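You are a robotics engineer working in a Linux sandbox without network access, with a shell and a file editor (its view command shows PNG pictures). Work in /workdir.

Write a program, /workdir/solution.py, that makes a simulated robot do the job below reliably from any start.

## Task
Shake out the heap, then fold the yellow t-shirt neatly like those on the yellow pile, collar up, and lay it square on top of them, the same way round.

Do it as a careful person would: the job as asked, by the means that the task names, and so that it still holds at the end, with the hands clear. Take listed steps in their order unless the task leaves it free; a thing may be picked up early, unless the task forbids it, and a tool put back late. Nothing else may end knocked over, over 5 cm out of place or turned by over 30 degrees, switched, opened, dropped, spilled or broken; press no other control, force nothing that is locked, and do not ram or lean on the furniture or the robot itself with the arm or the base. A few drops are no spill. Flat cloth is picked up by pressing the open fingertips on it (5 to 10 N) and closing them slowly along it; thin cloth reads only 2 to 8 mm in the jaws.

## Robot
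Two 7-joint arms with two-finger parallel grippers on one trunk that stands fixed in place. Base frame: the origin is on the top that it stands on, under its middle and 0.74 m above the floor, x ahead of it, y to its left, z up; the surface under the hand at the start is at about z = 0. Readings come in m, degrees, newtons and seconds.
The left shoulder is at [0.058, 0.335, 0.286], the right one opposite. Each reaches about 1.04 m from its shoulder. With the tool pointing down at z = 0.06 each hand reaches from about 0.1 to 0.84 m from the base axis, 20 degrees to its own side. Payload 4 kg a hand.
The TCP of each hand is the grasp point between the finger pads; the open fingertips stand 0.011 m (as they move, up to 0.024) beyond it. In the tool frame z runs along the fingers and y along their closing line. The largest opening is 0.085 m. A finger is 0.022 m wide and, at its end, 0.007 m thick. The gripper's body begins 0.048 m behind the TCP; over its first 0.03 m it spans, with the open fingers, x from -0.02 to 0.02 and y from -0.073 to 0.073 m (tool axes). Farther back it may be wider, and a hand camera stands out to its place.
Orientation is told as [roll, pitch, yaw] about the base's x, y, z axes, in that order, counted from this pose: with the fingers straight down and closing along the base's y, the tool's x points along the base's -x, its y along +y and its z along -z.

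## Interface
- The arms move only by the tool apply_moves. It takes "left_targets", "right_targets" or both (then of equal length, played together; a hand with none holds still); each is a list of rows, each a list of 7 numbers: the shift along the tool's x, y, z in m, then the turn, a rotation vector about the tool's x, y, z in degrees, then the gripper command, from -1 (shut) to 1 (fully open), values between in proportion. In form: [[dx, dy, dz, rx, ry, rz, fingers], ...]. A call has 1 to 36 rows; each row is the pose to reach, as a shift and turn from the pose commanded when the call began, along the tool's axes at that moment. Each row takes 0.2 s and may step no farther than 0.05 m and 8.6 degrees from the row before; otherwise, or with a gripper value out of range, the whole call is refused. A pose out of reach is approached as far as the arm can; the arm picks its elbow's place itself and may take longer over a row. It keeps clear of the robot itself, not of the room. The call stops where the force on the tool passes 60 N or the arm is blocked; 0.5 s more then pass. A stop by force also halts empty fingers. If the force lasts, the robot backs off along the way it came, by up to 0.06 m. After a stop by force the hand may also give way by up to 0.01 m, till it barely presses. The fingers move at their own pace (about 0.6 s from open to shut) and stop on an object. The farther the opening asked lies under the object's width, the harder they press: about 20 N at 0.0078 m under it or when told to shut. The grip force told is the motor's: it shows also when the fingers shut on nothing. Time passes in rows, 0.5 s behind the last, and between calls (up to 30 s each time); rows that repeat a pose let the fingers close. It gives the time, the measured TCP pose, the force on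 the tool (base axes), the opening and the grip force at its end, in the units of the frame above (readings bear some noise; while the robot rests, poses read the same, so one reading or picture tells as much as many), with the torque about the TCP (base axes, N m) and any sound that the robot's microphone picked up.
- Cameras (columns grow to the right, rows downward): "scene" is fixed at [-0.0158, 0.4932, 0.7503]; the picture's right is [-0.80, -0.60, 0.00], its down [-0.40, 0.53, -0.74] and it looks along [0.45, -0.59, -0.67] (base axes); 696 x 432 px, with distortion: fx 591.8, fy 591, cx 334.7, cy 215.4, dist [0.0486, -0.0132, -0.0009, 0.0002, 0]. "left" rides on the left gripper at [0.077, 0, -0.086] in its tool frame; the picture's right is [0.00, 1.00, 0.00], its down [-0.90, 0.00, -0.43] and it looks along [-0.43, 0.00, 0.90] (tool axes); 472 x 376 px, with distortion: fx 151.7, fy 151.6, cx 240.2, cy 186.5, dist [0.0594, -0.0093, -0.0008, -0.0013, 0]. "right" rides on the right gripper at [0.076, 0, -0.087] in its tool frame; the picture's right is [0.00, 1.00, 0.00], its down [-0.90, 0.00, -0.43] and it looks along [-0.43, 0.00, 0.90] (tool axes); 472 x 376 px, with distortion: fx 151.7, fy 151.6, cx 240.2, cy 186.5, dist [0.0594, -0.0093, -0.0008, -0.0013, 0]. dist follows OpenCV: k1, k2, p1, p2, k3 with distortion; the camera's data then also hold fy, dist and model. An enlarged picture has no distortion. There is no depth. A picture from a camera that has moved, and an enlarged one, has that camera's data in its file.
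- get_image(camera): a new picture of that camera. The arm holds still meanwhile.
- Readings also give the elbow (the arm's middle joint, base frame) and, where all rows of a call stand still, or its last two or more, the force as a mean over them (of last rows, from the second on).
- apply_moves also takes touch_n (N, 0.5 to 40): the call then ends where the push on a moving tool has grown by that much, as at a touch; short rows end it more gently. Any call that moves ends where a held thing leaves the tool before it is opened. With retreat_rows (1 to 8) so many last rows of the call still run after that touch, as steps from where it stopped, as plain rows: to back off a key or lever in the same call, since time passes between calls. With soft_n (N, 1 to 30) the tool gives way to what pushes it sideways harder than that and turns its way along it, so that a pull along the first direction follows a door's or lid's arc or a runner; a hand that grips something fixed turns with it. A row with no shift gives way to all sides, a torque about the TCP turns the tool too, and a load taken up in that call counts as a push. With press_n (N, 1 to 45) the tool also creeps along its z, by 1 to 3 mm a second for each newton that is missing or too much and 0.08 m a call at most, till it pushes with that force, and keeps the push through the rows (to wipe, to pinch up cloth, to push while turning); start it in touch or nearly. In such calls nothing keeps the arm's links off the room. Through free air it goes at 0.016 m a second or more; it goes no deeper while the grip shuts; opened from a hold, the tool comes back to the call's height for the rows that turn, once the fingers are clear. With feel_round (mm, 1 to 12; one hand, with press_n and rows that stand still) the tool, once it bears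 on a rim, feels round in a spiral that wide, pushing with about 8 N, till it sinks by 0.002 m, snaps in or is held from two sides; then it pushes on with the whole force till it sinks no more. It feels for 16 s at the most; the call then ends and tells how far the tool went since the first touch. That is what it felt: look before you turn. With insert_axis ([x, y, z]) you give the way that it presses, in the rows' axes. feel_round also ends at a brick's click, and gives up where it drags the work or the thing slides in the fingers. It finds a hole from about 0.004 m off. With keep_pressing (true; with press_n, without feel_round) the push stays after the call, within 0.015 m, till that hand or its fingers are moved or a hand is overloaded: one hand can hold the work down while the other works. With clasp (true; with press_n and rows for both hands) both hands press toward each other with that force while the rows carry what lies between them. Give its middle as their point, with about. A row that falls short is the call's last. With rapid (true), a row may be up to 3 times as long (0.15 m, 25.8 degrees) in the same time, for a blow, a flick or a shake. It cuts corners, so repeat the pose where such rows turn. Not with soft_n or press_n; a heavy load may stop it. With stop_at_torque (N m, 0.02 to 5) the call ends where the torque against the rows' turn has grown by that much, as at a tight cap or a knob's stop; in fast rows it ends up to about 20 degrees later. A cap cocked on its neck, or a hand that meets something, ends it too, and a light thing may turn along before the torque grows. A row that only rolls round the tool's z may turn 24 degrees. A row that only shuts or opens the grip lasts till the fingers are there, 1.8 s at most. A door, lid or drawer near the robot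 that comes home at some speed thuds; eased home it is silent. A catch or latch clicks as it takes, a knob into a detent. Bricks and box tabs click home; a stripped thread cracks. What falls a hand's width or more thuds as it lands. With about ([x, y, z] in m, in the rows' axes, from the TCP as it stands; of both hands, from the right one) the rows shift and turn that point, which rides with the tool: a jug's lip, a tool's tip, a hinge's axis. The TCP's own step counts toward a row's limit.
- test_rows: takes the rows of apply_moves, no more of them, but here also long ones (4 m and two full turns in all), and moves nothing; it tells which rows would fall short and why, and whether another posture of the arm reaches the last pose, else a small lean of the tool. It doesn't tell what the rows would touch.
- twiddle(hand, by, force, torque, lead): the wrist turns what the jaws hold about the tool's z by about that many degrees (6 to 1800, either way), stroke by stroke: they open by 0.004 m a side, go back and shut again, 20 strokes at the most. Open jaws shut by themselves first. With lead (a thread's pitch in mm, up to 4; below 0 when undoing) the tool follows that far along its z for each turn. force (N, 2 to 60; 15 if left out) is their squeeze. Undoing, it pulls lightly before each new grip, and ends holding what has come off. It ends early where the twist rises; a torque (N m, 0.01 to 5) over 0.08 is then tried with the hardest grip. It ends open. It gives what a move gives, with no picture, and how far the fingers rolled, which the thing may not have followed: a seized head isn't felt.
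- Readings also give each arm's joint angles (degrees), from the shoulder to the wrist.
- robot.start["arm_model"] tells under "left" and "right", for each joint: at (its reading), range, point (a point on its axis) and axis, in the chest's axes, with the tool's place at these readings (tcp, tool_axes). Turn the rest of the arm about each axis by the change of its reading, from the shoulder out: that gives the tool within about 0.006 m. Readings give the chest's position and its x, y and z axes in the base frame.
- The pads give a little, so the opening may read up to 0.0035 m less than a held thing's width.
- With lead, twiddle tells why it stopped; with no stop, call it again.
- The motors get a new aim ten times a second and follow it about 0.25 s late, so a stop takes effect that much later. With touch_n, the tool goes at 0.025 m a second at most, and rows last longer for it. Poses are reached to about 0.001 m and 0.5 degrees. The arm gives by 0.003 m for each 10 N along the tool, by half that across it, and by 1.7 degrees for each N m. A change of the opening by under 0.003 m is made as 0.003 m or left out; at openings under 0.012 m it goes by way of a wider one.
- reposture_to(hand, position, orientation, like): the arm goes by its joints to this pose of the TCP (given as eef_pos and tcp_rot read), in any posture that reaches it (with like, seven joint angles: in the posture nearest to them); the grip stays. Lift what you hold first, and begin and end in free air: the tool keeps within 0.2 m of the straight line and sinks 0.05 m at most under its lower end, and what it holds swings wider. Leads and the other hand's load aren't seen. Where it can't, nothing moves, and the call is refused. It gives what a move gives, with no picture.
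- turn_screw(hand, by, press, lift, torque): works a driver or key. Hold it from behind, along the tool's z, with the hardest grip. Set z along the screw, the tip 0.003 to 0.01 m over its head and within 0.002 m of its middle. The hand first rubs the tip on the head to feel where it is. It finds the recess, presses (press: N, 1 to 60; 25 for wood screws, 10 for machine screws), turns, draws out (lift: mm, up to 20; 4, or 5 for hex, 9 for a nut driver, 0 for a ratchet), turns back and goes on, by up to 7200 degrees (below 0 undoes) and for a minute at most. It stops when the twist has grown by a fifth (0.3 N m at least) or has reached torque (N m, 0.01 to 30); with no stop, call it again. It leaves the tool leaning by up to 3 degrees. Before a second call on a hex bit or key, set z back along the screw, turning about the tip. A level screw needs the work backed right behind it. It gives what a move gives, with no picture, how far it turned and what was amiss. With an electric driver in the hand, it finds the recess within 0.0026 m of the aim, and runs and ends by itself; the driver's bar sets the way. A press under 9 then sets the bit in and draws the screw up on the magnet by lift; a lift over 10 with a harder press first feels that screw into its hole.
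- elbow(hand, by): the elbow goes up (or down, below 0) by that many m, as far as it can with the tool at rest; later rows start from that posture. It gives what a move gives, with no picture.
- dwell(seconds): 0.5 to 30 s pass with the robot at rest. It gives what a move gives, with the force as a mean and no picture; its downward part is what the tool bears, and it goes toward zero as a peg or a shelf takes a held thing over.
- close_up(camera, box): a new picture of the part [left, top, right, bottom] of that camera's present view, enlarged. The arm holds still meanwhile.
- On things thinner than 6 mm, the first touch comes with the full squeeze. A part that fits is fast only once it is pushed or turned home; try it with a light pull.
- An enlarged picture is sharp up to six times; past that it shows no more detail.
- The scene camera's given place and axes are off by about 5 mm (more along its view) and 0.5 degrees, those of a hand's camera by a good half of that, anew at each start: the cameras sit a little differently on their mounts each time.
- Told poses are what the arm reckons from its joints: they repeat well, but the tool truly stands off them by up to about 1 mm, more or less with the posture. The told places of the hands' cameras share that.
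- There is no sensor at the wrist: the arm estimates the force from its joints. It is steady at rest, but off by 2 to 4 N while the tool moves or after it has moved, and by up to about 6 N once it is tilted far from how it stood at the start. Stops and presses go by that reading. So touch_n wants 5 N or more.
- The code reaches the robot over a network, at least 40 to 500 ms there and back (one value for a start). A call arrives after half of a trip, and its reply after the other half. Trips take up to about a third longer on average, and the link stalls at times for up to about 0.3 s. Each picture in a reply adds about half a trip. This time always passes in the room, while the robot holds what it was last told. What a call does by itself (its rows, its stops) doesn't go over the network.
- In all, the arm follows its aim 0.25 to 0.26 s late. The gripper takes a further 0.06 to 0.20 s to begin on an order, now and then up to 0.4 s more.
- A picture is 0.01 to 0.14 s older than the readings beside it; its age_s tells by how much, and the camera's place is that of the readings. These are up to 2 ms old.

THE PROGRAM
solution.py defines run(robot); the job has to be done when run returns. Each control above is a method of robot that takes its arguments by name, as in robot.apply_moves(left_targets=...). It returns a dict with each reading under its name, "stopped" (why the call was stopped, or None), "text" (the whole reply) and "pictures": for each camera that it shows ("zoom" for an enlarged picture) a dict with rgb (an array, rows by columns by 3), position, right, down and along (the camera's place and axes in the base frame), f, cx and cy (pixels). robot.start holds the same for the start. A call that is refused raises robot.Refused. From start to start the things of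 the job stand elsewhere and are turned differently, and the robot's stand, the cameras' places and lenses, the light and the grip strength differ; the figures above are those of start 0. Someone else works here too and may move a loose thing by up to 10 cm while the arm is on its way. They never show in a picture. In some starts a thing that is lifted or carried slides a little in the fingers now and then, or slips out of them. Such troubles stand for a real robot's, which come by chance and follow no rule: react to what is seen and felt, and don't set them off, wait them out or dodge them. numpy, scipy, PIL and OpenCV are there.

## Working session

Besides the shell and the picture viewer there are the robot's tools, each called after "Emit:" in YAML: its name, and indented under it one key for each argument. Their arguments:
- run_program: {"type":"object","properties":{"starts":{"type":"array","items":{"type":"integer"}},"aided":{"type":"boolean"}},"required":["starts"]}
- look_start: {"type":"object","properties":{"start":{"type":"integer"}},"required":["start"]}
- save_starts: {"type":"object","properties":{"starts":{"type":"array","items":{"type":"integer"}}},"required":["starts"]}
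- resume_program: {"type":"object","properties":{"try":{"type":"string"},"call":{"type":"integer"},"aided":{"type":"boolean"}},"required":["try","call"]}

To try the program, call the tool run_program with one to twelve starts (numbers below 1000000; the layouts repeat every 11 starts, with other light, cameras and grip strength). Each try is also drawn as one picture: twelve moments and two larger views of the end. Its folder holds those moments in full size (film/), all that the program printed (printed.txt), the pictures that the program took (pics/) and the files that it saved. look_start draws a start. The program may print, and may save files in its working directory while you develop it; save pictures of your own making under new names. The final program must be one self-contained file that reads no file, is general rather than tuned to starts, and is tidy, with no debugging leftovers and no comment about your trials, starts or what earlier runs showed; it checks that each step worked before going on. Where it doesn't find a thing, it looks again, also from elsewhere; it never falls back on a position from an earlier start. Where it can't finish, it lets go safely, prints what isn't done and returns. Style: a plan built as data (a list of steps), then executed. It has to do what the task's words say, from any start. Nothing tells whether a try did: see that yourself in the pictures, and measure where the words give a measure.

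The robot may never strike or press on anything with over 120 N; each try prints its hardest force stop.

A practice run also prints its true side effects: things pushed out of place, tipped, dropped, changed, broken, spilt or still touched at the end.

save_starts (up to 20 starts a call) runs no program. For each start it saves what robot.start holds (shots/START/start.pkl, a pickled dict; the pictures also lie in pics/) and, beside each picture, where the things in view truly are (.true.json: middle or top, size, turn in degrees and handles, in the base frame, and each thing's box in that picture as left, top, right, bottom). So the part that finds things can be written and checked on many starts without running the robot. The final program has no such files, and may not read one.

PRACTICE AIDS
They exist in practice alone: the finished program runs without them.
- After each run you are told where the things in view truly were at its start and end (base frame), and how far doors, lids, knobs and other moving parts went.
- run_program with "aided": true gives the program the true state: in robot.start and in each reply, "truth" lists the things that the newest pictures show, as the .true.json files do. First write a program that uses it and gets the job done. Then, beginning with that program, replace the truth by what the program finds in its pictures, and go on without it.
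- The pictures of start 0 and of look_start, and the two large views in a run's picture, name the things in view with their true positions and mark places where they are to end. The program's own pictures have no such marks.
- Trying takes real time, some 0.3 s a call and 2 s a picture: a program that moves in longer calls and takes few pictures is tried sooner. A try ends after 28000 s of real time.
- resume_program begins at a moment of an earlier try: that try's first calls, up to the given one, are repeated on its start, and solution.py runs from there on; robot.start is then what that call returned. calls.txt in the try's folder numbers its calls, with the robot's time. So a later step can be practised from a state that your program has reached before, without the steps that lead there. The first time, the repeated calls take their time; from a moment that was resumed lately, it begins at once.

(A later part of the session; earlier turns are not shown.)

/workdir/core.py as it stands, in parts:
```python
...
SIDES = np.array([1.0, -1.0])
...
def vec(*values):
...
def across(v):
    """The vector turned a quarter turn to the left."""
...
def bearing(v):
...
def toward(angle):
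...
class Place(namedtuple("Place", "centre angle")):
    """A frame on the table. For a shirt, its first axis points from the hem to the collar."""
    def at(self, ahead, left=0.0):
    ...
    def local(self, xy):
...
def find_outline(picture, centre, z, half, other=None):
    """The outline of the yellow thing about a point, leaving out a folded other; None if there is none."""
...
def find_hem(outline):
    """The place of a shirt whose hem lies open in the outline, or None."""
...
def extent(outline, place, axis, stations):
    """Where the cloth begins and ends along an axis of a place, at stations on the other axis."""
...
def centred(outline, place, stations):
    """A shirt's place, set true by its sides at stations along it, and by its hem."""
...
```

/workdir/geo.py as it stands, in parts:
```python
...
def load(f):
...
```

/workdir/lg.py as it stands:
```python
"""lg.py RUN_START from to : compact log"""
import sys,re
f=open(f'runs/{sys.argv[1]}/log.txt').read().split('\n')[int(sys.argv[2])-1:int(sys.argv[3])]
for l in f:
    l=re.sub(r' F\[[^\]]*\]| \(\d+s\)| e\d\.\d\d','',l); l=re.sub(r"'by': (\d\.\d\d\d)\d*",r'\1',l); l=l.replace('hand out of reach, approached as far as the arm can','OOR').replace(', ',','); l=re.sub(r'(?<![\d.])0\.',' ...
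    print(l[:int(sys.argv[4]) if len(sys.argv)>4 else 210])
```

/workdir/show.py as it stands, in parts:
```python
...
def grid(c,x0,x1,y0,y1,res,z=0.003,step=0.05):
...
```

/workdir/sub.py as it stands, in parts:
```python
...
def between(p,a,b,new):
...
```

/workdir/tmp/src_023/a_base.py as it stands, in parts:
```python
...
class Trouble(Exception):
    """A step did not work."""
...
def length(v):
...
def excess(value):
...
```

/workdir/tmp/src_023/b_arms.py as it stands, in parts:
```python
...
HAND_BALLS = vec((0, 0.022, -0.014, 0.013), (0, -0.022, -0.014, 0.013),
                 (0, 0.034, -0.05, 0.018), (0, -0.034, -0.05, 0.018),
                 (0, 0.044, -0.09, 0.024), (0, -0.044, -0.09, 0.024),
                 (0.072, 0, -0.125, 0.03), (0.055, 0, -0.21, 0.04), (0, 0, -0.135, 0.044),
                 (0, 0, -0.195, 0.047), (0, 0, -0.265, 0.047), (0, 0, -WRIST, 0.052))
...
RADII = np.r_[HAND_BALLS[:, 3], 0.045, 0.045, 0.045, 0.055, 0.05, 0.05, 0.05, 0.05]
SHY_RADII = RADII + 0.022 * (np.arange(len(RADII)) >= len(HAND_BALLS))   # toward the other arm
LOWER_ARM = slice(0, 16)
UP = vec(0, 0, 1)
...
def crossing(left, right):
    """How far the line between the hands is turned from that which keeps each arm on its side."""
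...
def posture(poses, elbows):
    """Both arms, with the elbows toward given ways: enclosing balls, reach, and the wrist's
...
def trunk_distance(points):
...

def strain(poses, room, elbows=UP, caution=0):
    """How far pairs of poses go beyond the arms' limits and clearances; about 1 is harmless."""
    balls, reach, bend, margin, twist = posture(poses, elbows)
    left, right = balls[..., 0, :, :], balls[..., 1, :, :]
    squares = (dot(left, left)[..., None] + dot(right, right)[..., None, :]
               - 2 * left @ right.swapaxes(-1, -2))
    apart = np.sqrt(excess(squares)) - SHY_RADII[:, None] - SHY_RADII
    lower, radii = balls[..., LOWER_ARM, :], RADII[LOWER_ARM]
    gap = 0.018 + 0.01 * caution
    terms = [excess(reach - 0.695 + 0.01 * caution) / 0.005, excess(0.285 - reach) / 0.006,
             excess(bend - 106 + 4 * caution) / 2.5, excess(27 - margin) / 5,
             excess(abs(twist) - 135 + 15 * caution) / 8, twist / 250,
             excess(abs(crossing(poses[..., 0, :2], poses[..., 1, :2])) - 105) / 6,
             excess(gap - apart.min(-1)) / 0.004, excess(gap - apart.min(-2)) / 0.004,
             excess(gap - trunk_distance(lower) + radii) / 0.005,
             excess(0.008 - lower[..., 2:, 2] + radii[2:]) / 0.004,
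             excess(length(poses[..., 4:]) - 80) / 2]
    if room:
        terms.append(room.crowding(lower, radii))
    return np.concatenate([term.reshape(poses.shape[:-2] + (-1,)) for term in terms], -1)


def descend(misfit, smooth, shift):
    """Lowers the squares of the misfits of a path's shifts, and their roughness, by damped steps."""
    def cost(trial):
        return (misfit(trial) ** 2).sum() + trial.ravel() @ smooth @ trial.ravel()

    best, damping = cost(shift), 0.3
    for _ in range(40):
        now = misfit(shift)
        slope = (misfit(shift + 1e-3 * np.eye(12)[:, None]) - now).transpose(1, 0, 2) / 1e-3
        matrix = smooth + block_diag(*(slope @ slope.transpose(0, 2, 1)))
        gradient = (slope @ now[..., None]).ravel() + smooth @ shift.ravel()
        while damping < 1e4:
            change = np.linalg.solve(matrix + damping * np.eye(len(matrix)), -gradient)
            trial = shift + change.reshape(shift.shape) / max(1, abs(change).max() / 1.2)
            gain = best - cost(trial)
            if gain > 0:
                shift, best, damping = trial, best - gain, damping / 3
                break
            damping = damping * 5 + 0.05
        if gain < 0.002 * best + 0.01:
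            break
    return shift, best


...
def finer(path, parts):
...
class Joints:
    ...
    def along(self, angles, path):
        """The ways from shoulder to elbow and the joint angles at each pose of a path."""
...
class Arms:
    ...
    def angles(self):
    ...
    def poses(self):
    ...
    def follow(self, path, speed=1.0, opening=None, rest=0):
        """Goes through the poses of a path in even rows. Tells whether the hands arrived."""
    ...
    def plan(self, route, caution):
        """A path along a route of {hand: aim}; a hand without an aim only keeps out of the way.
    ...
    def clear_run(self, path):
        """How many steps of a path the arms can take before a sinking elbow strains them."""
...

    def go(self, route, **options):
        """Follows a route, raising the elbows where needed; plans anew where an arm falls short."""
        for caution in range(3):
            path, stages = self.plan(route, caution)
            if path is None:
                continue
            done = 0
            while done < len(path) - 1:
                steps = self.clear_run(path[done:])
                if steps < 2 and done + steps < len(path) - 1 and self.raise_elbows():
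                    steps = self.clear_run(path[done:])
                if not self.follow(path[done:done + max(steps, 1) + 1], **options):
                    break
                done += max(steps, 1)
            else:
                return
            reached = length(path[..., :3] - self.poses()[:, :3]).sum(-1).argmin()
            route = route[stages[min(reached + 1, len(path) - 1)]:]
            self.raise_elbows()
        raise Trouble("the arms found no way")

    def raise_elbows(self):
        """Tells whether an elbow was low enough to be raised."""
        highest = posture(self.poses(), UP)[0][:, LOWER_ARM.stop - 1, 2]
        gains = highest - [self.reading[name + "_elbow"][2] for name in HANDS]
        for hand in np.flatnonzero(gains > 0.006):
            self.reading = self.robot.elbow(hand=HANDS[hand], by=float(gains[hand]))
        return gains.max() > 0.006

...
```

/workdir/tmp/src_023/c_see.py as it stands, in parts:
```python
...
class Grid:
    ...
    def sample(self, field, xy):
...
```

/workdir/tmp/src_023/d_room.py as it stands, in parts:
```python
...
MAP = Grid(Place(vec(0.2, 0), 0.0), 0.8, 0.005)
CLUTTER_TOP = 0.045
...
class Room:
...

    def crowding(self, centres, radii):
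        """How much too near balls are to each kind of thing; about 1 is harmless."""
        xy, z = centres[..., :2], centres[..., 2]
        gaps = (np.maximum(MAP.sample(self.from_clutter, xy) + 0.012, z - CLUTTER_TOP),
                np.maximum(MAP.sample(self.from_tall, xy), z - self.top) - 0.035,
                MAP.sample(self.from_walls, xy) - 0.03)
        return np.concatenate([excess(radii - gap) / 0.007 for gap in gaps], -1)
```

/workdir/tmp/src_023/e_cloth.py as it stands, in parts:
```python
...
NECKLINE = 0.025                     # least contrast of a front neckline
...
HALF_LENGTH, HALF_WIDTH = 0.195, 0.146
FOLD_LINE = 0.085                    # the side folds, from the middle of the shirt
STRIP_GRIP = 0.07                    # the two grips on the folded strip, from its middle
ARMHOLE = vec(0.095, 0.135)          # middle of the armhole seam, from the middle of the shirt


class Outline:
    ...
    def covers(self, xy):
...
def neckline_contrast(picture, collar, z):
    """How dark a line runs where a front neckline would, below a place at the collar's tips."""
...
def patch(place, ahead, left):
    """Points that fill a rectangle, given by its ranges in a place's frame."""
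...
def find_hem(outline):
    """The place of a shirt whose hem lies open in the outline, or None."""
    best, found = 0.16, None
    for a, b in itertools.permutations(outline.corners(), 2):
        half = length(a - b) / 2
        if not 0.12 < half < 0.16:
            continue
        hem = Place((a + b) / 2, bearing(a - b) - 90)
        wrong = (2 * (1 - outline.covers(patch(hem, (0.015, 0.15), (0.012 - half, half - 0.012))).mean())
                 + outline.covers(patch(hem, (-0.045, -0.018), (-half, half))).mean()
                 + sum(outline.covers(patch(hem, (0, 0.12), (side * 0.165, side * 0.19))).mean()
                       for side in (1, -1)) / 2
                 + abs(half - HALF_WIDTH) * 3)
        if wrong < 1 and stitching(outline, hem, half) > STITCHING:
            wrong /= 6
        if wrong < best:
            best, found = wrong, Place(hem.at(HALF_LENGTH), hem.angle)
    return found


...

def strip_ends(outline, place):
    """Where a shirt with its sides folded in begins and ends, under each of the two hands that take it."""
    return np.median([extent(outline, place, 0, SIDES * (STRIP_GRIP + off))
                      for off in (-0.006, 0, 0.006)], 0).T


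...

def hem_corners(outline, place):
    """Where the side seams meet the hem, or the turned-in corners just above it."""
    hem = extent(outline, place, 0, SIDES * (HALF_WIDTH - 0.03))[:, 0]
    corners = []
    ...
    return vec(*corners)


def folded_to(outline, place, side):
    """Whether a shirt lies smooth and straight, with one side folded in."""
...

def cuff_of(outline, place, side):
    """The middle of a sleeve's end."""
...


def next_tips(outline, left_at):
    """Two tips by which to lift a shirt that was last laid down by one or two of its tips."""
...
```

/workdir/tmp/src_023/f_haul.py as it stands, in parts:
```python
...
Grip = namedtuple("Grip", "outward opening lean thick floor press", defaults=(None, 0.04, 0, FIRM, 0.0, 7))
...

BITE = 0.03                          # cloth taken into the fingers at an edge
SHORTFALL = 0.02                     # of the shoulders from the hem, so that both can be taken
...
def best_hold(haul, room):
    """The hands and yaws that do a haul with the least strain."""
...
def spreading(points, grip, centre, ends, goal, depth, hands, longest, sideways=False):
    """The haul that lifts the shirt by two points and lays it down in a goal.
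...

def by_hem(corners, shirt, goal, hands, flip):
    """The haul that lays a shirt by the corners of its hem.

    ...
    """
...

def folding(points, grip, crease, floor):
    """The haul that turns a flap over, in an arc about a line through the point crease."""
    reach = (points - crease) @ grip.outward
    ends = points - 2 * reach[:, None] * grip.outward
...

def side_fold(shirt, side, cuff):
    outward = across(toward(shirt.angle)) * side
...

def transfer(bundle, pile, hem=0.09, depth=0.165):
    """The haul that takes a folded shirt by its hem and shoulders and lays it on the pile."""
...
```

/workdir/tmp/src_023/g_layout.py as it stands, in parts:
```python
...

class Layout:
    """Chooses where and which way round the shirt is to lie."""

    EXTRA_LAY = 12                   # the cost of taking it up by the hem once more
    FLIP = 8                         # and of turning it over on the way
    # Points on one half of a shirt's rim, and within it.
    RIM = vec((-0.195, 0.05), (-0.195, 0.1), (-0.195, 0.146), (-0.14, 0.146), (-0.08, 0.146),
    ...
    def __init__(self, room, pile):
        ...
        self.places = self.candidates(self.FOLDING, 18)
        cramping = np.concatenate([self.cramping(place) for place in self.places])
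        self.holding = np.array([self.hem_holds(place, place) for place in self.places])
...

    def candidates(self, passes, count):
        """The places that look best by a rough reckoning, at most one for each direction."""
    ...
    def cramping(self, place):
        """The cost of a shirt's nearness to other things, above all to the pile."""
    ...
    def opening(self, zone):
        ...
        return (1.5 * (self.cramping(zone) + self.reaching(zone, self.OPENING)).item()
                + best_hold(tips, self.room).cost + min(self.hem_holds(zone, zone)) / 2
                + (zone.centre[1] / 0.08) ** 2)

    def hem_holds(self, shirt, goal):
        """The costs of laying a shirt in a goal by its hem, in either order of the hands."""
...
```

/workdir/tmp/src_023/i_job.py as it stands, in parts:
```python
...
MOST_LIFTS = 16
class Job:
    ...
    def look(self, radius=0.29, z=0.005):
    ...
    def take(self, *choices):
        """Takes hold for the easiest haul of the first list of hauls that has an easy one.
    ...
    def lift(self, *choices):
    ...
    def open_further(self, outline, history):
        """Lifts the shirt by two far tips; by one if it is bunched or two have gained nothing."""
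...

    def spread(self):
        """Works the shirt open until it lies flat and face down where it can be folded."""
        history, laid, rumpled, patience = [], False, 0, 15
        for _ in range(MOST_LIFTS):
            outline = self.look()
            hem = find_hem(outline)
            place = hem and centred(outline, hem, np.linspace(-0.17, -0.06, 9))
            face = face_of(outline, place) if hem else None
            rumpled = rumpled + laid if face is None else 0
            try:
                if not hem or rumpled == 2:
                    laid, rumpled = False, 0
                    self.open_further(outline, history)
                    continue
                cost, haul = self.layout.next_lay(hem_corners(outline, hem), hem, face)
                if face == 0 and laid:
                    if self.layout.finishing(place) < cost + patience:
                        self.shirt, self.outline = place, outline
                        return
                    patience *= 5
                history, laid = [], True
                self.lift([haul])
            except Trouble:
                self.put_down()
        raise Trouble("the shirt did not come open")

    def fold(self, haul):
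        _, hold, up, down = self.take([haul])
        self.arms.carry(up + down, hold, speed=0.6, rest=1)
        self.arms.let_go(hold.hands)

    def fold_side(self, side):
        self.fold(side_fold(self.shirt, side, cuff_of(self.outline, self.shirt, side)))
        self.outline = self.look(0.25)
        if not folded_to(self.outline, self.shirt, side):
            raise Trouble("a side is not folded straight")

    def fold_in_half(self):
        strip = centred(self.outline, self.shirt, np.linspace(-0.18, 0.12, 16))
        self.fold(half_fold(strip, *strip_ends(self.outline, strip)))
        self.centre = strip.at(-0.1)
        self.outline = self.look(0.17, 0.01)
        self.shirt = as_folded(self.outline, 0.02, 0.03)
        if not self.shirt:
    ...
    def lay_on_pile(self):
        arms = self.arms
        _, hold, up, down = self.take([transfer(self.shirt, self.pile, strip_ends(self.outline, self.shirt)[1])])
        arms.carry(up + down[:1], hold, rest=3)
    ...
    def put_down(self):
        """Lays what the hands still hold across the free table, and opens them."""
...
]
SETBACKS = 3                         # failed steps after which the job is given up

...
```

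```bash
cd /workdir; grep -n -E "#26[4-9] |#27[0-3] " runs/023_start146/log.txt | cut -d: -f1 | sed -n '1p;$p' | tr '\n' ' '; a=$(grep -n "#266 " runs/023_start146/log.txt | head -1 | cut -d: -f1); python3 lg.py 023_start146 $a $((a+22)) 260; grep -c drift runs/023_start*/log.txt; grep -c "elbow" runs/023_start*/log.txt; cat t_lay.py fk.sh fake.py
```

```text
444 464   #266 apply 3  t599.5  l [.587,.208,.139] w.0041 J[29,50,24,65,-9,80,-25] | r [.449,.169,.133] w.0032 J[40,45,-13,75,-2,48,-34] |
  drift 0 of 5 6.5 apartL 26 [[32,54,25,55,-8,87,-29],[33,42,-16,82,-4,44,-28]]
  #267 elbow 0 {'hand': 'left',.006} t600.5  l [.588,.208,.139] w.0041 J[28,50,23,65,-8,80,-26] | r [.449,.169,.133] w.0032 J[40,45,-13,75,-2,48,-33] |
  drift 0 of 5 6.0 apartL 26 [[32,54,23,55,-7,87,-30],[33,42,-16,82,-4,44,-28]]
  #268 apply 3  t602.0  l [.597,.169,.149] w.0041 J[31,54,23,55,-7,87,-30] | r [.458,.133,.142] w.0032 J[34,42,-16,82,-4,44,-28] |
  drift 0 of 4 3.8 apartL 26 [[34,58,23,47,-7,92,-34],[26,40,-19,89,-6,38,-23]]
  #269 apply 3  t603.3  l [.606,.131,.142] w.0041 J[34,59,23,46,-6,92,-34] | r [.467,.096,.137] w.0032 J[27,40,-18,89,-6,38,-23] |
  drift 2 of 3 8.7 wall 210 [[43,68,24,44,-7,76,-44],[-9,56,-40,108,-11,11,5]]
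  #270 apply 6  t605.1  l [.627,.039,.099] w.0041 J[40,64,23,41,-7,85,-41] | r [.488,.005,.093] w.0032 J[2,44,-33,106,-12,19,-3] |
  drift 0 of 1 8.7 wall 210 [[43,68,23,44,-7,76,-45],[-9,56,-40,108,-11,11,5]]
  #271 elbow 0 {'hand': 'right',.020} t607.0  l [.627,.04,.099] w.0041 J[40,64,23,41,-7,85,-41] | r [.488,.005,.092] w.0032 J[11,40,-19,106,-38,23,19] |
  drift 0 of 1 4.8 wall 210 [[43,68,23,44,-7,76,-45],[-4,53,-32,108,-42,14,33]]
  #272 apply 4  t608.5 ['the right upper arm leant on something,up to 109 N','hardest press of base,trunk or arm so far: 100 N','stopped in row 4 (right hand): the arm was blocked (upper arm on something outside); the commanded pose is now the measured one'] l
! play Trouble('stopped in row 4 (right hand): the arm was blocked (upper arm on something outside); the commanded pose is now the measured one')
!! STEP fold the collar down to the hem Trouble('stopped in row 4 (right hand): the arm was blocked (upper arm on something outside); the commanded pose is now the measured one')
> put_down 
  #273 apply 3  t609.3 ['the right upper arm leant on something,up to 65 N','hardest press of base,trunk or arm so far: 100 N','stopped in row 1 (right hand): the arm was blocked (upper arm on something outside); the commanded pose is now the measured one'] l 
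! play Trouble('stopped in row 1 (right hand): the arm was blocked (upper arm on something outside); the commanded pose is now the measured one')
== STEP spread the shirt face down t 609.3
> look [.529,.146] .290 .005 P([.16,.14],-40) 
  #274 apply 15  t613.9 ['the right upper arm leant on something,up to 15 N','hardest press of base,trunk or arm so far: 100 N'] l [.389,.174,.455] w.0299 J[48,-2,21,83,2,87,-34] | r [.271,-.38,.404] w.0304 J[-13,-13,1,100,0,94,13] |
  #276 truth [[.613,-.024,.018],[.541,-.035,.015],[.497,.055,.009],[.597,.088,.009]] [.58,-.019,.013] .27 .037
< look O([.553,.058],.0315,True)
runs/023_start137/log.txt:2
runs/023_start138/log.txt:49
runs/023_start139/log.txt:13
runs/023_start140/log.txt:38
runs/023_start141/log.txt:28
runs/023_start142/log.txt:36
runs/023_start143/log.txt:15
runs/023_start144/log.txt:45
runs/023_start145/log.txt:22
runs/023_start146/log.txt:48
runs/023_start147/log.txt:6
runs/023_start149/log.txt:34
runs/023_start137/log.txt:2
runs/023_start138/log.txt:22
runs/023_start139/log.txt:6
runs/023_start140/log.txt:13
runs/023_start141/log.txt:11
runs/023_start142/log.txt:14
runs/023_start143/log.txt:9
runs/023_start144/log.txt:13
runs/023_start145/log.txt:7
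runs/023_start146/log.txt:16
runs/023_start147/log.txt:3
runs/023_start149/log.txt:28
import sys,pickle,time
from core import *
from tools import montage
rooms=pickle.load(open('tmp/rooms.pkl','rb')); outs=[]
def px(xy): i=MAP.index(xy); return np.round(np.stack([320-i[...,1],320-i[...,0]],-1)*1.5).astype('i4')
def draw(vis,p,col):
    half=[(-0.195,0.146),(0.035,0.146),(0.02,0.2),(0.105,0.235),(0.155,0.122),(0.195,0.05)]
    pts=np.array([p.at(a,b) for a,b in half]+[p.at(a,-b) for a,b in half[::-1]]); cv2.polylines(vis,[px(pts)],True,col,1)
def one(k):
    room,pile,heap=rooms[k]; pile=Place(*pile); t=time.time(); L=Layout(room,pile); pickle.dump(L,open(f'tmp/lay{k}.pkl','wb'))
    s=f'{k} {time.time()-t:.0f}s n{len(L.places)} zone {L.zone.centre.round(2)} {L.zone.angle} cramp {L.cramping(L.zone).item():.0f} tips {best_hold(by_tips(L.zone.at(TIP_LINE,SIDES*.205),L.zone.centre,L.zone),room).cost:.0f}'
    vis=np.zeros(room.table.shape+(3,),'u1'); vis[room.from_clutter>0]=(70,90,70); vis[room.from_walls<0]=(60,60,120); vis[room.from_tall<0]=(0,0,255)
    vis=cv2.resize(vis[::-1,::-1],None,fx=1.5,fy=1.5); draw(vis,L.zone,(255,255,255))
    for o,col in ((0,(0,255,255)),(1,(255,0,255))):
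        cs=L.onward(o,0,L.rest); i,f=np.unravel_index(cs.argmin(),cs.shape); c,p=cs.min(),L.places[i]; s+=f' | o{o} {c:.0f} {p.centre.round(2)} {p.angle} face{f}'; draw(vis,p,col)
        if f==0:
            hs=[side_fold(p, side, p.at(0.075, side * 0.228)) for side in SIDES]+[half_fold(p), transfer(Place(p.at(-.105),p.angle+180), pile)]
            s+=f' cr{L.cramping(p).item():.0f} hem{L.hem_holds(p,p)[o]:.0f} '+str([round(best_hold(h,room).cost) for h in hs])
    cv2.arrowedLine(vis,px(pile.centre),px(pile.at(0.1)),(0,255,255))
    for q in SHOULDERS: cv2.circle(vis,px(q[:2]),15,(255,255,255))
    cv2.putText(vis,str(k),(45,70),0,.6,(255,255,255))
    return s,vis[50:310,40:400]
if __name__=='__main__':
    import multiprocessing as mp
    res=mp.Pool(2).map(one,[int(a) for a in sys.argv[1:]] or sorted(rooms),1)
    for s,_ in res: print(s)
    montage([v for _,v in res],'tmp/m.png',4,1)
export OMP_NUM_THREADS=1 OPENBLAS_NUM_THREADS=1
python3 fake.py 0 1 2 3 4 5 > tmp/fa.txt 2>&1 & python3 fake.py 6 7 8 9 10 > tmp/fb.txt 2>&1; wait; cat tmp/fa.txt tmp/fb.txt | grep -E '^layout|strain ([3-9]|[0-9][0-9])|out of|Error' | cut -c1-160 | awk '!(s[$0]++)'
"""offline kinematic stand-in: checks code paths and strain"""
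import sys,os,pickle; sys.path.insert(0,'/workdir')
D='/workdir/tmp/fake'+sys.argv[1]; os.makedirs(D,exist_ok=True); os.chdir(D)
import core,hooks
from core import *
from hooks import log,R
import kin
LIM=vec(175,126,175,145,175,117,175)
def jac(h,q):
    tcp,ax,P,A=kin.fk(h,q); return tcp,ax,np.r_[np.cross(A,tcp-P).T,A.T]
def ik(h,q,p,A,n=3):
    q=np.array(q,float)
    for it in range(n):
        t,ax,J=jac(h,q); e=np.r_[p-t,Rotation.from_matrix(A.T@ax).as_rotvec()]
        d=np.degrees(J.T@np.linalg.solve(J@J.T+1e-5*np.eye(6),e)); free=(abs(q+d)<LIM-2)|(q*d<0); J=J*free
        d=np.degrees(J.T@np.linalg.solve(J@J.T+1e-5*np.eye(6),e)); q=np.clip(q+d*min(1,25/abs(d).max()),-LIM,LIM)
    return q
class Fake:
    class Refused(Exception): pass
    def __init__(s):
        s.t=0; s.axes=[tool_axes(vec(0,0,0,180,0,0))]*2; s.tcp=[vec(.3,.24,.43),vec(.3,-.24,.43)]; s.w=[.085,.085]; s.poly=None
        s.q=[ik(h,vec(20,-10,0,95,0,95,0),s.tcp[h],s.axes[h],20) for h in (0,1)]
        s.start=s.read(); s.start.update({'arm_model':kin.M,'chest position':[0,0,.2859]})
    def read(s,text=''):
        r={'stopped':None,'text':text,'time_s':round(s.t,1)}
        for h,n in enumerate(HANDS):
            A=s.axes[h]; r[n+'_eef_pos']=s.tcp[h].tolist(); r[n+'_tcp_rot']=Rotation.from_matrix(A.T*vec(-1,1,-1)).as_euler('xyz',degrees=True).tolist()
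            r[n+'_gripper_width']=max(s.w[h],.004); r[n+'_wrist_force']=[0,0,0]; r[n+'_elbow']=kin.fk(h,s.q[h])[2][3].tolist()
            r[n+'_joint angles']=s.q[h].tolist()
        return r
    def apply_moves(s,rapid=False,**kw):
        rows={h:np.array(kw[n+'_targets']) for h,n in enumerate(HANDS) if kw.get(n+'_targets')}; k=3 if rapid else 1
        for h,r in rows.items():
            assert len(r)<=36
            rot=Rotation.from_rotvec(np.r_[[[0,0,0]],r[:,3:6]],degrees=True); st=np.degrees((rot[:-1].inv()*rot[1:]).magnitude()).max(); sh=length(np.diff(np.r_[[[0,0,0]],r[:,:3]],axis=0)).max()
            if st>8.6*k or sh>.05*k: raise s.Refused(f'step {st:.1f} {sh:.3f}')
        P0,A0=list(s.tcp),list(s.axes); s.t+=.8
        for i in range(len(r)):
            s.t+=.2
            for h,r in rows.items():
                p=P0[h]+r[i,:3]@A0[h]; A=Rotation.from_rotvec(r[i,3:6],degrees=True).as_matrix().T@A0[h]
                Am=(Rotation.from_matrix([s.axes[h],A]).mean()).as_matrix()
                q=ik(h,ik(h,s.q[h],(p+s.tcp[h])/2,Am,3),p,A,5)
                if abs(kin.fk(h,q)[1]-A).max()>.04 or length(kin.fk(h,q)[0]-p)>.004: return s.read(f'{HANDS[h]} hand out of reach row {i} J{np.argmax(abs(q)-LIM)+1} {R(q,0)}')
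                s.q[h],s.tcp[h],s.axes[h]=q,p,A; s.w[h]=(r[i,6]+1)*.0425
        return s.read()
    def elbow(s,hand,by):
        h=HANDS.index(hand); z=lambda q:kin.fk(h,q)[2][3][2]; goal=z(s.q[h])+by; s.t+=3
        for _ in range(80):
            nv=np.linalg.svd(jac(h,s.q[h])[2])[2][-1]; q=max((ik(h,s.q[h]+nv*d,s.tcp[h],s.axes[h],1) for d in (3,-3)),key=z)
            if z(q)<=z(s.q[h]) or z(s.q[h])>goal or (abs(q)>LIM).any(): break
            s.q[h]=q
        return s.read()
    def reposture_to(s,hand,position,orientation,like):
        h=HANDS.index(hand); s.q[h]=ik(h,like,s.tcp[h],s.axes[h],30); s.t+=8; return s.read()
    def cam(s,h):
        A=s.axes[h]; return dict(position=s.tcp[h]+vec(.077,0,-.086)@A,right=A[1],down=unit(vec(-.9,0,-.43))@A,along=unit(vec(-.43,0,.9))@A,f=151.7,cx=240,cy=186,rgb=np.full((376,472,3),90,'u1'))
    def get_image(s,camera): return {'pictures':{camera:s.cam(HANDS.index(camera))}}
    def close_up(s,camera,box):
        c=s.cam(HANDS.index(camera)); k=min(472/(box[2]-box[0]),376/(box[3]-box[1])); c.update(f=c['f']*k,cx=236+(c['cx']-(box[0]+box[2])/2)*k,cy=188+(c['cy']-(box[1]+box[3])/2)*k)
        for poly in s.poly:
            u,v,_=project(c,raised(poly,0.005)); cv2.fillPoly(c['rgb'],[np.c_[u,v].round().astype('i4')],(200,150,30))
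        return {'pictures':{'zoom':c}}
def shirt(p):
    half=[(-0.195,0.146),(0.035,0.146),(0.02,0.19),(0.105,0.235),(0.155,0.122),(0.195,0.05)]
    return np.array([p.at(a,b) for a,b in half]+[p.at(a,-b) for a,b in half[::-1]])
def rect(p,a0,a1,b): return np.array([p.at(a0,b),p.at(a1,b),p.at(a1,-b),p.at(a0,-b)])
if __name__=='__main__':
    hooks.install(); rooms=pickle.load(open('/workdir/tmp/rooms.pkl','rb'))
    for k in map(int,sys.argv[1:]):
      for face in (0,1):
        if os.path.exists('log.txt'): os.remove('log.txt')
        room,pile,heap=rooms[k]; f=Fake(); job=Job(hooks.Spy(f)); job.arms.room=room; job.pile=Place(*pile); job.centre=heap; job.layout=L=pickle.load(open(f'/workdir/tmp/lay{k}.pkl','rb')); z=L.zone
        f.poly=[rect(Place(heap,0),-.07,.07,.07)]; n=[0]; F=[face]; lay=job.lift; nl=L.next_lay
        core.face_of=lambda o,p: None if n[0]==4 else F[0]
        def lay2(*c):
            h=c[0][0]
            if h.grip.outward is not None:
                d=h.way(h.points,h.hands)[1]; e=d[-1].points; inw=d[0].points.mean(0)-e.mean(0)
                F[0]^=int(across(inw)@(e[0]-e[1])<0)
            lay(*c); n[0]+=1
            if n[0]<=1: p=rect(z,.03,.11,.17)
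            if n[0]==2: p=rect(z,.03,.11,.22)
            if n[0]==3: p=np.array([z.at(.13,.22),z.at(.13,-.22),z.at(-.14,.05)])
            if n[0]==4: p=shirt(Place(z.at(-.02),z.angle))
            if n[0]>4: p=job.left_at; b=bearing(job.centre-p.mean(0)); p=shirt(Place(p.mean(0)+toward(b)*.175,b))
            f.poly=[p]
        job.lift=lay2; core.folded_to=lambda *a:True; core.as_folded=lambda o,z,t: job.pile if z>.03 else Place(job.shirt.at(-.1),job.shirt.angle+180)
        try:
            job.shake_out(); job.spread(); job.fold_side(1); job.fold_side(-1); f.poly=[rect(job.shirt,-.195,0,.09),rect(job.pile,-.09,.09,.09)]; job.fold_in_half(); job.lay_on_pile(); res='ok'
        except (Trouble,Fake.Refused) as e: res=repr(e)
        print('layout',k,'face',face,'t',round(f.t),'lays',n[0],res,flush=True); os.system(f"cp log.txt ../fake_{k}_{face}.txt; grep -E '^> take|strain|drift|^!|out of reach|elbow|repos' log.txt | cut -c1-170 | grep -B1 -E 'strain|drift|^!|out of|elbow|repos' | grep -v '^--' | sed -E 's/ l \\[.*//'")
```

```bash
cd /workdir; export OMP_NUM_THREADS=1; cat > t_neck2.py <<'E'
import sys,glob,pickle,re
from core import *
flats=[]
for d in sorted(glob.glob('runs/02[123]_start*')):
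    if not glob.glob(d+'/room.pkl'): continue
    try: pile=pickle.load(open(d+'/room.pkl','rb'))[1]
    except Exception as e: continue
    n=0
    for l in open(d+'/log.txt'):
        if l.startswith('< look'): n+=1
        if l.startswith('< face_of'):
            pic,target,radius,z,t=pickle.load(open(f'{d}/o{n:02d}.pkl','rb')); o=find_outline(pic,target,z,radius+.1,pile); h=find_hem(o)
            if h and t: flats.append((d[5:8]+d[-4:]+f'.{n}',o,t,h))
pickle.dump(flats,open('tmp/flats.pkl','wb')); print(len(flats))
E
python3 t_neck2.py; cat > t_neck3.py <<'E'
import pickle
from core import *
E=[]
for name,o,t,h in pickle.load(open('tmp/flats.pkl','rb')):
    place=centred(o,h,np.linspace(-0.17,-0.06,9)); pts=place.local(o.points)
    st=np.arange(-0.13,0.1301,0.002); u=extent(o,place,0,st)[:,1]; top=u[abs(st)<.07].max()
    s=np.arange(-0.025,0.0251,0.001); f=lambda x:np.interp(s+x,st,u)+np.interp(s-x,st,u)
    a=s[np.argmax(2*f(.048)-f(.025)-f(.072))]
    b=pts[(pts[:,0]>top-.025)&(abs(pts[:,1])<.1),1].mean()
    c=np.median(extent(o,place,1,top-vec(.016,.02,.024,.028)).mean(1))
    # mirror fit with free tilt
    x=np.arange(.02,.1,.004); D=np.interp(s[:,None]+x,st,u)-np.interp(s[:,None]-x,st,u); D=D-(D@x/(x@x))[:,None]*x
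    d=s[np.argmin(abs(D).sum(1))]
    e=np.median([a,b,d])
    tr=place.local(vec(*t['neck'][:2]))[1]; E.append(vec(0,a,b,c,d,e)-tr)
    print(name,np.round(vec(tr,a,b,c,d,e)*1000))
E=np.array(E)*1000; print('std',E.std(0).round(1),'mean',E.mean(0).round(1),'max',abs(E).max(0).round(1))
E
python3 t_neck3.py | tail -60
```

```text
51
021t110.12 [13. 17. -3. -1. 17. 17.]
021t110.13 [13. 16. -1.  0. 15. 15.]
021t111.6 [ 0.  1. -4. -2. -2. -2.]
021t113.9 [-2.  2.  4.  3.  0.  2.]
021t115.7 [ 6.  5.  9. 10.  7.  7.]
021t115.8 [8. 7. 8. 9. 9. 8.]
021t116.7 [-6.  0.  1.  4. -2.  0.]
021t117.9 [ 6. -2. 15. 15.  1.  1.]
021t118.8 [-3.  1. -9. -8.  1.  1.]
021t118.9 [13. 12.  8.  9.  9.  9.]
021t119.14 [11. 12.  6. 10.  9.  9.]
021t121.10 [-6. -8.  5.  6. -1. -1.]
022t123.7 [-6. -1. -8. -6. -6. -6.]
022t125.7 [16. 20.  9.  9. 17. 17.]
022t125.8 [15. 22.  6.  3. 19. 19.]
022t125.11 [ 10.   6.  55.  51. -25.   6.]
022t125.12 [15. 13. 10. 10. 13. 13.]
022t127.7 [-20. -21.  -7.  -7. -18. -18.]
022t129.5 [-2. -4. -2. -2. -5. -4.]
022t129.6 [-1. -2. -1. -2. -3. -2.]
022t130.6 [-5. -6. -8. -6. -7. -7.]
022t136.6 [-18. -18. -30. -28. -16. -18.]
022t136.7 [ -2.   4. -22. -19.   3.   3.]
022t136.13 [-10. -10.   9.   7.  -7.  -7.]
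023t137.6 [-2. -6. -5. -4. -5. -5.]
023t137.7 [-2.  0. -5. -4. -1. -1.]
023t137.8 [13. -8.  7.  8.  6.  6.]
023t138.7 [10.  7.  0.  2.  8.  7.]
023t138.9 [11.  9.  4.  7. 11.  9.]
023t138.21 [-4. -2. -6. -4. -3. -3.]
023t138.22 [10.  6. 10.  9.  7.  7.]
023t139.8 [-2.  0. -0. -1. -2. -0.]
023t140.7 [-6. -2. -8. -7. -5. -5.]
023t140.8 [ 6.  2. -5. -4.  1.  1.]
023t141.7 [-1. -4. -5. -7. -3. -4.]
023t142.8 [ 7.  4. 14. 15.  5.  5.]
023t143.10 [ 9.  8. 10. 11. 12. 10.]
023t143.11 [9. 6. 8. 9. 9. 8.]
023t143.21 [-0.  4. -3. -2.  3.  3.]
023t143.22 [ 9. 10. -4. -2.  4.  4.]
023t143.23 [-2.  2.  6.  8.  2.  2.]
023t144.6 [8. 8. 4. 4. 6. 6.]
023t144.7 [-2.  0. -3.  1.  0.  0.]
023t145.7 [ 0. -2.  7.  9.  1.  1.]
023t145.8 [ 7.  3. -5. -7.  1.  1.]
023t146.7 [ -8.  -8. -12. -11.  -6.  -8.]
023t146.8 [ 1. -4.  4.  6.  0.  0.]
023t146.18 [-7. -2. -9. -7. -4. -4.]
023t146.19 [-5. -2. -5. -4. -4. -4.]
023t147.7 [-10.  -6.   5.   5.  -4.  -4.]
023t147.9 [ 8.  4. -0.  2.  3.  3.]
std [ 8.5  4.5 10.1  9.6  5.8  3.2] mean [-2.  -0.2 -0.9 -0.1 -0.6 -0.1] max [19.6 21.2 45.3 41.2 35.1  7.2]
```

```bash
cd /workdir; cat sub.py; cat > ed.py <<'E'
from sub import *
A='src/b_arms.py'
between(A,'def strain(poses, room','def descend(','''def crowding(balls, room, gap=0.018):
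    """How much too near the arms are to the robot's fixed parts, the table and the room."""
    lower, radii = balls[..., LOWER_ARM, :], RADII[LOWER_ARM]
    terms = [excess(gap - trunk_distance(lower) + radii) / 0.005,
             excess(0.008 - lower[..., 2:, 2] + radii[2:]) / 0.004]
    return np.concatenate(terms + (room.crowding(lower, radii) if room else []), -1)


def strain(poses, room, elbows=UP, caution=0):
    """How far pairs of poses go beyond the arms' limits and clearances; about 1 is harmless."""
    balls, reach, bend, margin, twist = posture(poses, elbows)
    left, right = balls[..., 0, :, :], balls[..., 1, :, :]
    squares = (dot(left, left)[..., None] + dot(right, right)[..., None, :]
               - 2 * left @ right.swapaxes(-1, -2))
    apart = np.sqrt(excess(squares)) - SHY_RADII[:, None] - SHY_RADII
    gap = 0.018 + 0.01 * caution
    terms = [excess(reach - 0.695 + 0.01 * caution) / 0.005, excess(0.285 - reach) / 0.006,
             excess(bend - 106 + 4 * caution) / 2.5, excess(27 - margin) / 5,
             excess(abs(twist) - 135 + 15 * caution) / 8, twist / 250,
             excess(abs(crossing(poses[..., 0, :2], poses[..., 1, :2])) - 105) / 6,
             excess(gap - apart.min(-1)) / 0.004, excess(gap - apart.min(-2)) / 0.004,
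             excess(length(poses[..., 4:]) - 80) / 2, crowding(balls, room, gap)]
    return np.concatenate([term.reshape(poses.shape[:-2] + (-1,)) for term in terms], -1)


''')
between(A,'    def go(self, route','    def raise_elbows(','''    def safe_part(self, step):
        """The pose up to which a step can be taken before an elbow swings against something."""
        path = finer(step, 6)
        balls = posture(path, self.joints.along(self.angles(), path)[0])[0]
        nearness = crowding(balls, self.room).max((1, 2))
        count = np.argmin(np.append(nearness[1:] < max(3.5, nearness[0]), False))
        return path[count] if count else None

    def walk(self, path, **options):
        """Follows a path, raising the elbows where needed. Tells whether the hands arrived."""
        while len(path) > 1:
            steps = self.clear_run(path)
            if steps < min(2, len(path) - 1) and self.raise_elbows():
                steps = self.clear_run(path)
            if not steps:
                pose, steps = self.safe_part(path[:2]), 1
                if pose is None:
                    return False
                if not np.allclose(pose, path[1]):
                    path = np.insert(path, 1, pose, axis=0)
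            if not self.follow(path[:steps + 1], **options):
                return False
            path = path[steps:]
        return True

    def go(self, route, **options):
        """Follows a route; plans anew, with wider margins, where an arm falls short."""
        for caution in range(3):
            path, stages = self.plan(route, caution)
            if path is None:
                continue
            if self.walk(path, **options):
                return
            reached = length(path[..., :3] - self.poses()[:, :3]).sum(-1).argmin()
            route = route[stages[min(reached + 1, len(path) - 1)]:]
            self.raise_elbows()
        raise Trouble("the arms found no way")

''')
D='src/d_room.py'
between(D,'    def crowding(self',None,'''    def crowding(self, centres, radii):
        """How much too near the balls of a lower arm are to low things, tall things and walls."""
        xy, z = centres[..., :2], centres[..., 2]
        low = np.maximum(MAP.sample(self.from_clutter, xy) + 0.012, z - CLUTTER_TOP)
        tall = np.maximum(MAP.sample(self.from_tall, xy), z - self.top)
        swinging = 0.025 * (np.arange(len(radii)) >= len(HAND_BALLS))
        return [excess(radii - low) / 0.007, excess(radii + 0.035 - tall) / 0.006,
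                excess(radii + 0.03 + swinging - MAP.sample(self.from_walls, xy)) / 0.005]

''')
E
grep -n "def between" -A12 sub.py | head -1
```

```text
def sub(p,*pairs):
    s=open(p).read()
    for a,b in pairs:
        assert s.count(a)==1,(p,a,s.count(a)); s=s.replace(a,b)
    open(p,'w').write(s)
def between(p,a,b,new):
    s=open(p).read(); i=s.index(a); j=s.index(b,i) if b else len(s); open(p,'w').write(s[:i]+new+s[j:])
6:def between(p,a,b,new):
```

```bash
cd /workdir; cat >> ed.py <<'E'
C='src/e_cloth.py'
sub(C,("if not 0.12 < half < 0.16:","if not 0.11 < half < 0.16:"),
 ("""STRIP_GRIP = 0.07                    # the two grips on the folded strip, from its middle
ARMHOLE = vec(0.095, 0.135)          # middle of the armhole seam, from the middle of the shirt
""","""STRIP_GRIP = 0.07                    # the two grips on the folded strip, from its middle
"""))
between(C,'def strip_ends(','def hem_corners(','''def through_collar(outline, place):
    """A shirt's place, turned toward the point about which its shoulders mirror one another."""
    stations, shifts = np.arange(-0.13, 0.131, 0.002), np.arange(-0.025, 0.026, 0.001)[:, None]
    tops, out = extent(outline, place, 0, stations)[:, 1], np.arange(0.02, 0.1, 0.004)
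    uneven = np.interp(shifts + out, stations, tops) - np.interp(shifts - out, stations, tops)
    uneven -= np.outer(uneven @ out / (out @ out), out)
    foot = place.at(-0.12)
    angle = bearing(place.at(HALF_LENGTH, shifts[abs(uneven).sum(1).argmin(), 0]) - foot)
    return Place(foot + toward(angle) * 0.12, angle)


def steady_extent(outline, place, axis, stations):
    """The extent of the cloth, unswayed by small nicks in its edge."""
    return np.median([extent(outline, place, axis, stations + off) for off in (-0.006, 0, 0.006)], 0)


def open_shirt(outline, hem):
    """The place of a shirt whose whole body lies open beyond a hem, or None."""
    place = centred(outline, hem, np.linspace(-0.17, -0.06, 9))
    body = outline.covers(patch(place, (-0.18, 0.135), (-0.125, 0.125))).mean()
    if body < 0.97 or abs(place.local(outline.points)[:, 0].max() - HALF_LENGTH) > 0.03:
        return None
    return through_collar(outline, place)


def face_of(outline, shirt):
    """0 for an open shirt that lies face down, 1 for one that lies face up."""
    points = shirt.local(outline.points)
    collar = Place(shirt.at(points[abs(points[:, 1]) < 0.07, 0].max()), shirt.angle)
    return int(neckline_contrast(outline.picture, collar, 0.004) > NECKLINE)


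def lies_flat(outline, shirt):
    """Whether an open shirt lies at its full length and breadth, with both sleeves showing."""
    points = shirt.local(outline.points)
    body = outline.covers(patch(shirt, (-0.18, 0.135), (-0.125, 0.125))).mean()
    sleeves = min(((points[:, 1] * side > HALF_WIDTH + 0.004) & (points[:, 0] > 0.03)).sum()
                  for side in SIDES)
    return (body > 0.985 and abs(points[:, 0].max() - HALF_LENGTH) < 0.02
            and sleeves * outline.grid.cell ** 2 > 0.0006)


''')
between(C,'def cuff_of(','def next_tips(','')
H='src/f_haul.py'
between(H,'def by_hem(','def folding(','''def by_hem(corners, shirt, goal, hands):
    """The haul that lays a shirt by its side seams at the hem, which keeps both plies even."""
    outward = SIDES[:, None] * across(toward(shirt.angle))
    points, span = corners + toward(shirt.angle) * 0.02 - outward * 0.024, 0.262
    ends = goal.at(0.018 - HALF_LENGTH, SIDES * span / 2)
    return spreading(points, Grip(outward, 0.032), shirt.centre, lambda _: ends, goal, 0.38, hands, span, True)


def turning_over(shirt, goal, hands):
    """The haul that turns a shirt over. The end that is held flops back, so it is not the hem."""
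    ahead, span = 0.11, 0.24
    ends = goal.at(ahead, -SIDES * span / 2)
    return spreading(shirt.at(ahead, SIDES * span / 2), Grip(), shirt.centre, lambda _: ends, goal,
                     HALF_LENGTH + ahead, hands, span)


''')
sub(H,('''in an arc about a line through the point crease."""
    reach = (points - crease) @ grip.outward''','''in an arc about the crease."""
    reach = (points - crease) @ grip.outward'''))
between(H,'def side_fold(','def transfer(','''def side_fold(shirt, side, edges=vec(HALF_WIDTH, 0.19)):
    """The haul that folds in one side, by its edges at the hem and at the sleeve."""
    grip = Grip(across(toward(shirt.angle)) * side, 0.036)
    return folding(shirt.at(SIDE_GRIPS, side * (edges - BITE)), grip, shirt.at(0, side * FOLD_LINE), 0.008)


def half_fold(strip, grips=SIDES * STRIP_GRIP, hem=-HALF_LENGTH, shoulders=vec(0.172, 0.172)):
    """The haul that lays the shoulders just short of the hem."""
    crease = strip.at((hem + shoulders + SHORTFALL) / 2, grips)
    return folding(strip.at(shoulders - BITE, grips), Grip(toward(strip.angle), 0.04), crease, 0.014)


''')
sub(H,("BITE = 0.03 ","SIDE_GRIPS = vec(-0.177, 0.09)       # along the shirt: at the hem and at the sleeve\nBITE = 0.03 "))
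L='src/g_layout.py'
between(L,'    EXTRA_LAY = 12','    # Points on one half','''    EXTRA_LAY = 12                   # the cost of taking it up once more
''')
between(L,'        cramping = np.concatenate([self.cramping','    def candidates(','''        extra = np.concatenate([self.cramping(place) for place in self.places]) + self.EXTRA_LAY
        # By order of the hands and place: the costs of holding its hem and its shoulders.
        self.hems = np.array([self.hem_holds(place) for place in self.places]).T
        self.shoulders = np.array([[best_hold(turning_over(place, Place(place.centre, place.angle + 180), hands),
                                              room).cost for place in self.places] for hands in ORDERS])
        # By face (down, up) and place: what is still to pay if it lies flat, and if it does not yet.
        self.flat = vec([self.finishing(place) for place in self.places], [1e4] * len(self.places))
        self.loose = np.full_like(self.flat, 1e4)
        for face in (0, 1) * 3:
            relaid = self.hems + (self.hems + self.flat[face]).min(1, keepdims=True)
            self.loose[face] = relaid.min(0) + extra
            turned = self.shoulders + (self.shoulders[::-1] + self.loose[1 - face]).min(1, keepdims=True)
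            self.flat[face] = np.min([self.flat[face], self.loose[face], turned.min(0) + extra], 0)

''')
between(L,'    def hem_holds(',None,'''    def hem_holds(self, shirt):
        """The costs of laying a shirt by its hem, in either order of the hands."""
        corners = shirt.at(-HALF_LENGTH, SIDES * HALF_WIDTH)
        return [best_hold(by_hem(corners, shirt, shirt, hands), self.room).cost for hands in ORDERS]

    def finishing(self, shirt):
        """The cost of folding a shirt that lies face down, and of taking it to the pile."""
        hauls = [side_fold(shirt, side) for side in SIDES]
        hauls += [half_fold(shirt), transfer(Place(shirt.at(-0.105), shirt.angle + 180), self.pile)]
        return self.cramping(shirt).item() + sum(best_hold(haul, self.room).cost for haul in hauls)

    def next_lay(self, corners, hem, face, shirt):
        """The best next lay: its cost, its haul and whether it turns the shirt over.

        The face is None while it is unknown, and so is the shirt's place unless it lies open.
        """
        choices = []
        for order, hands in enumerate(ORDERS):
            ways = [(partial(by_hem, corners, hem), self.hems[order], False,
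                     self.flat.mean(0) if face is None else self.flat[face])]
            if shirt:
                ways.append((partial(turning_over, shirt), self.shoulders[1 - order], True, self.loose[1 - face]))
            for lay, holds, turns, rest in ways:
                for index in (holds + rest).argsort()[:4]:
                    haul = lay(self.places[index], hands)
                    choices.append((best_hold(haul, self.room).cost + rest[index], haul, turns))
        return min(choices, key=lambda choice: choice[0])

''')
sub(L,("min(self.hem_holds(zone, zone))","min(self.hem_holds(zone))"),("class Layout:","ORDERS = (0, 1), (1, 0)              # the hands that take a shirt's left and right side\n\n\nclass Layout:"))
J='src/i_job.py'
between(J,'    def spread(self)','    def fold(self','''    def spread(self):
        """Works the shirt open until it lies flat and face down where it can be folded."""
        history, face, laid, rumpled, patience = [], None, False, 0, 15
        for _ in range(MOST_LIFTS):
            outline = self.look()
            hem = find_hem(outline)
            shirt = hem and open_shirt(outline, hem)
            face = face_of(outline, shirt) if shirt else face
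            flat = shirt and lies_flat(outline, shirt)
            if laid and not flat:
                rumpled += 1 if outline.area > 0.8 * SHIRT_AREA else 2
            try:
                if not hem or rumpled > 1 and not (shirt and face):
                    face, laid, rumpled = None, False, 0
                    self.open_further(outline, history)
                    continue
                cost, haul, turns = self.layout.next_lay(hem_corners(outline, hem), hem, face, shirt)
                if flat and laid and face == 0:
                    if self.layout.finishing(shirt) < cost + patience:
                        self.shirt, self.outline = shirt, outline
                        return
                    patience *= 5
                history, laid = [], not turns
                if turns:
                    face, rumpled = 1 - face, 0
                self.lift([haul])
            except Trouble:
                face, laid = None, False
                self.put_down()
        raise Trouble("the shirt did not come open")

''')
between(J,'    def fold_side(','        self.centre = strip.at(-0.1)','''    def fold_side(self, side):
        edges = (steady_extent(self.outline, self.shirt, 1, SIDE_GRIPS) * side).max(1)
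        self.fold(side_fold(self.shirt, side, np.maximum(edges, HALF_WIDTH - 0.02)))
        self.outline = self.look(0.25)
        if not folded_to(self.outline, self.shirt, side):
            raise Trouble("a side is not folded straight")

    def fold_in_half(self):
        strip = centred(self.outline, self.shirt, np.linspace(-0.18, 0.12, 16))
        grips = steady_extent(self.outline, strip, 1, vec(0.14))[0, ::-1] - SIDES * 0.014
        self.fold(half_fold(strip, grips, *steady_extent(self.outline, strip, 0, grips).T))
''')
sub(J,("        _, hold, up, down = self.take([transfer(self.shirt, self.pile, strip_ends(self.outline, self.shirt)[1])])",
"        hem = steady_extent(self.outline, self.shirt, 0, SIDES * STRIP_GRIP)[:, 1]\n        _, hold, up, down = self.take([transfer(self.shirt, self.pile, hem)])"),
("SETBACKS = 3 ","SETBACKS = 6 "))
sub(C,("FOLD_LINE = 0.085 ","SHIRT_AREA = 0.11\nFOLD_LINE = 0.085 "))
E
python3 ed.py && ./build.sh; python3 - <<'E'
import pickle
from core import *
print(np.round(sorted(o.area for n,o,t,h in pickle.load(open('tmp/flats.pkl','rb'))),3))
E
```

```text
[0.103 0.103 0.104 0.108 0.108 0.109 0.109 0.109 0.11  0.11  0.11  0.11
 0.11  0.11  0.11  0.11  0.11  0.11  0.11  0.111 0.111 0.111 0.111 0.111
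 0.111 0.112 0.112 0.112 0.112 0.112 0.112 0.112 0.113 0.113 0.113 0.113
 0.114 0.114 0.114 0.114 0.114 0.114 0.115 0.115 0.115 0.116 0.116 0.116
 0.117 0.117 0.118]
```

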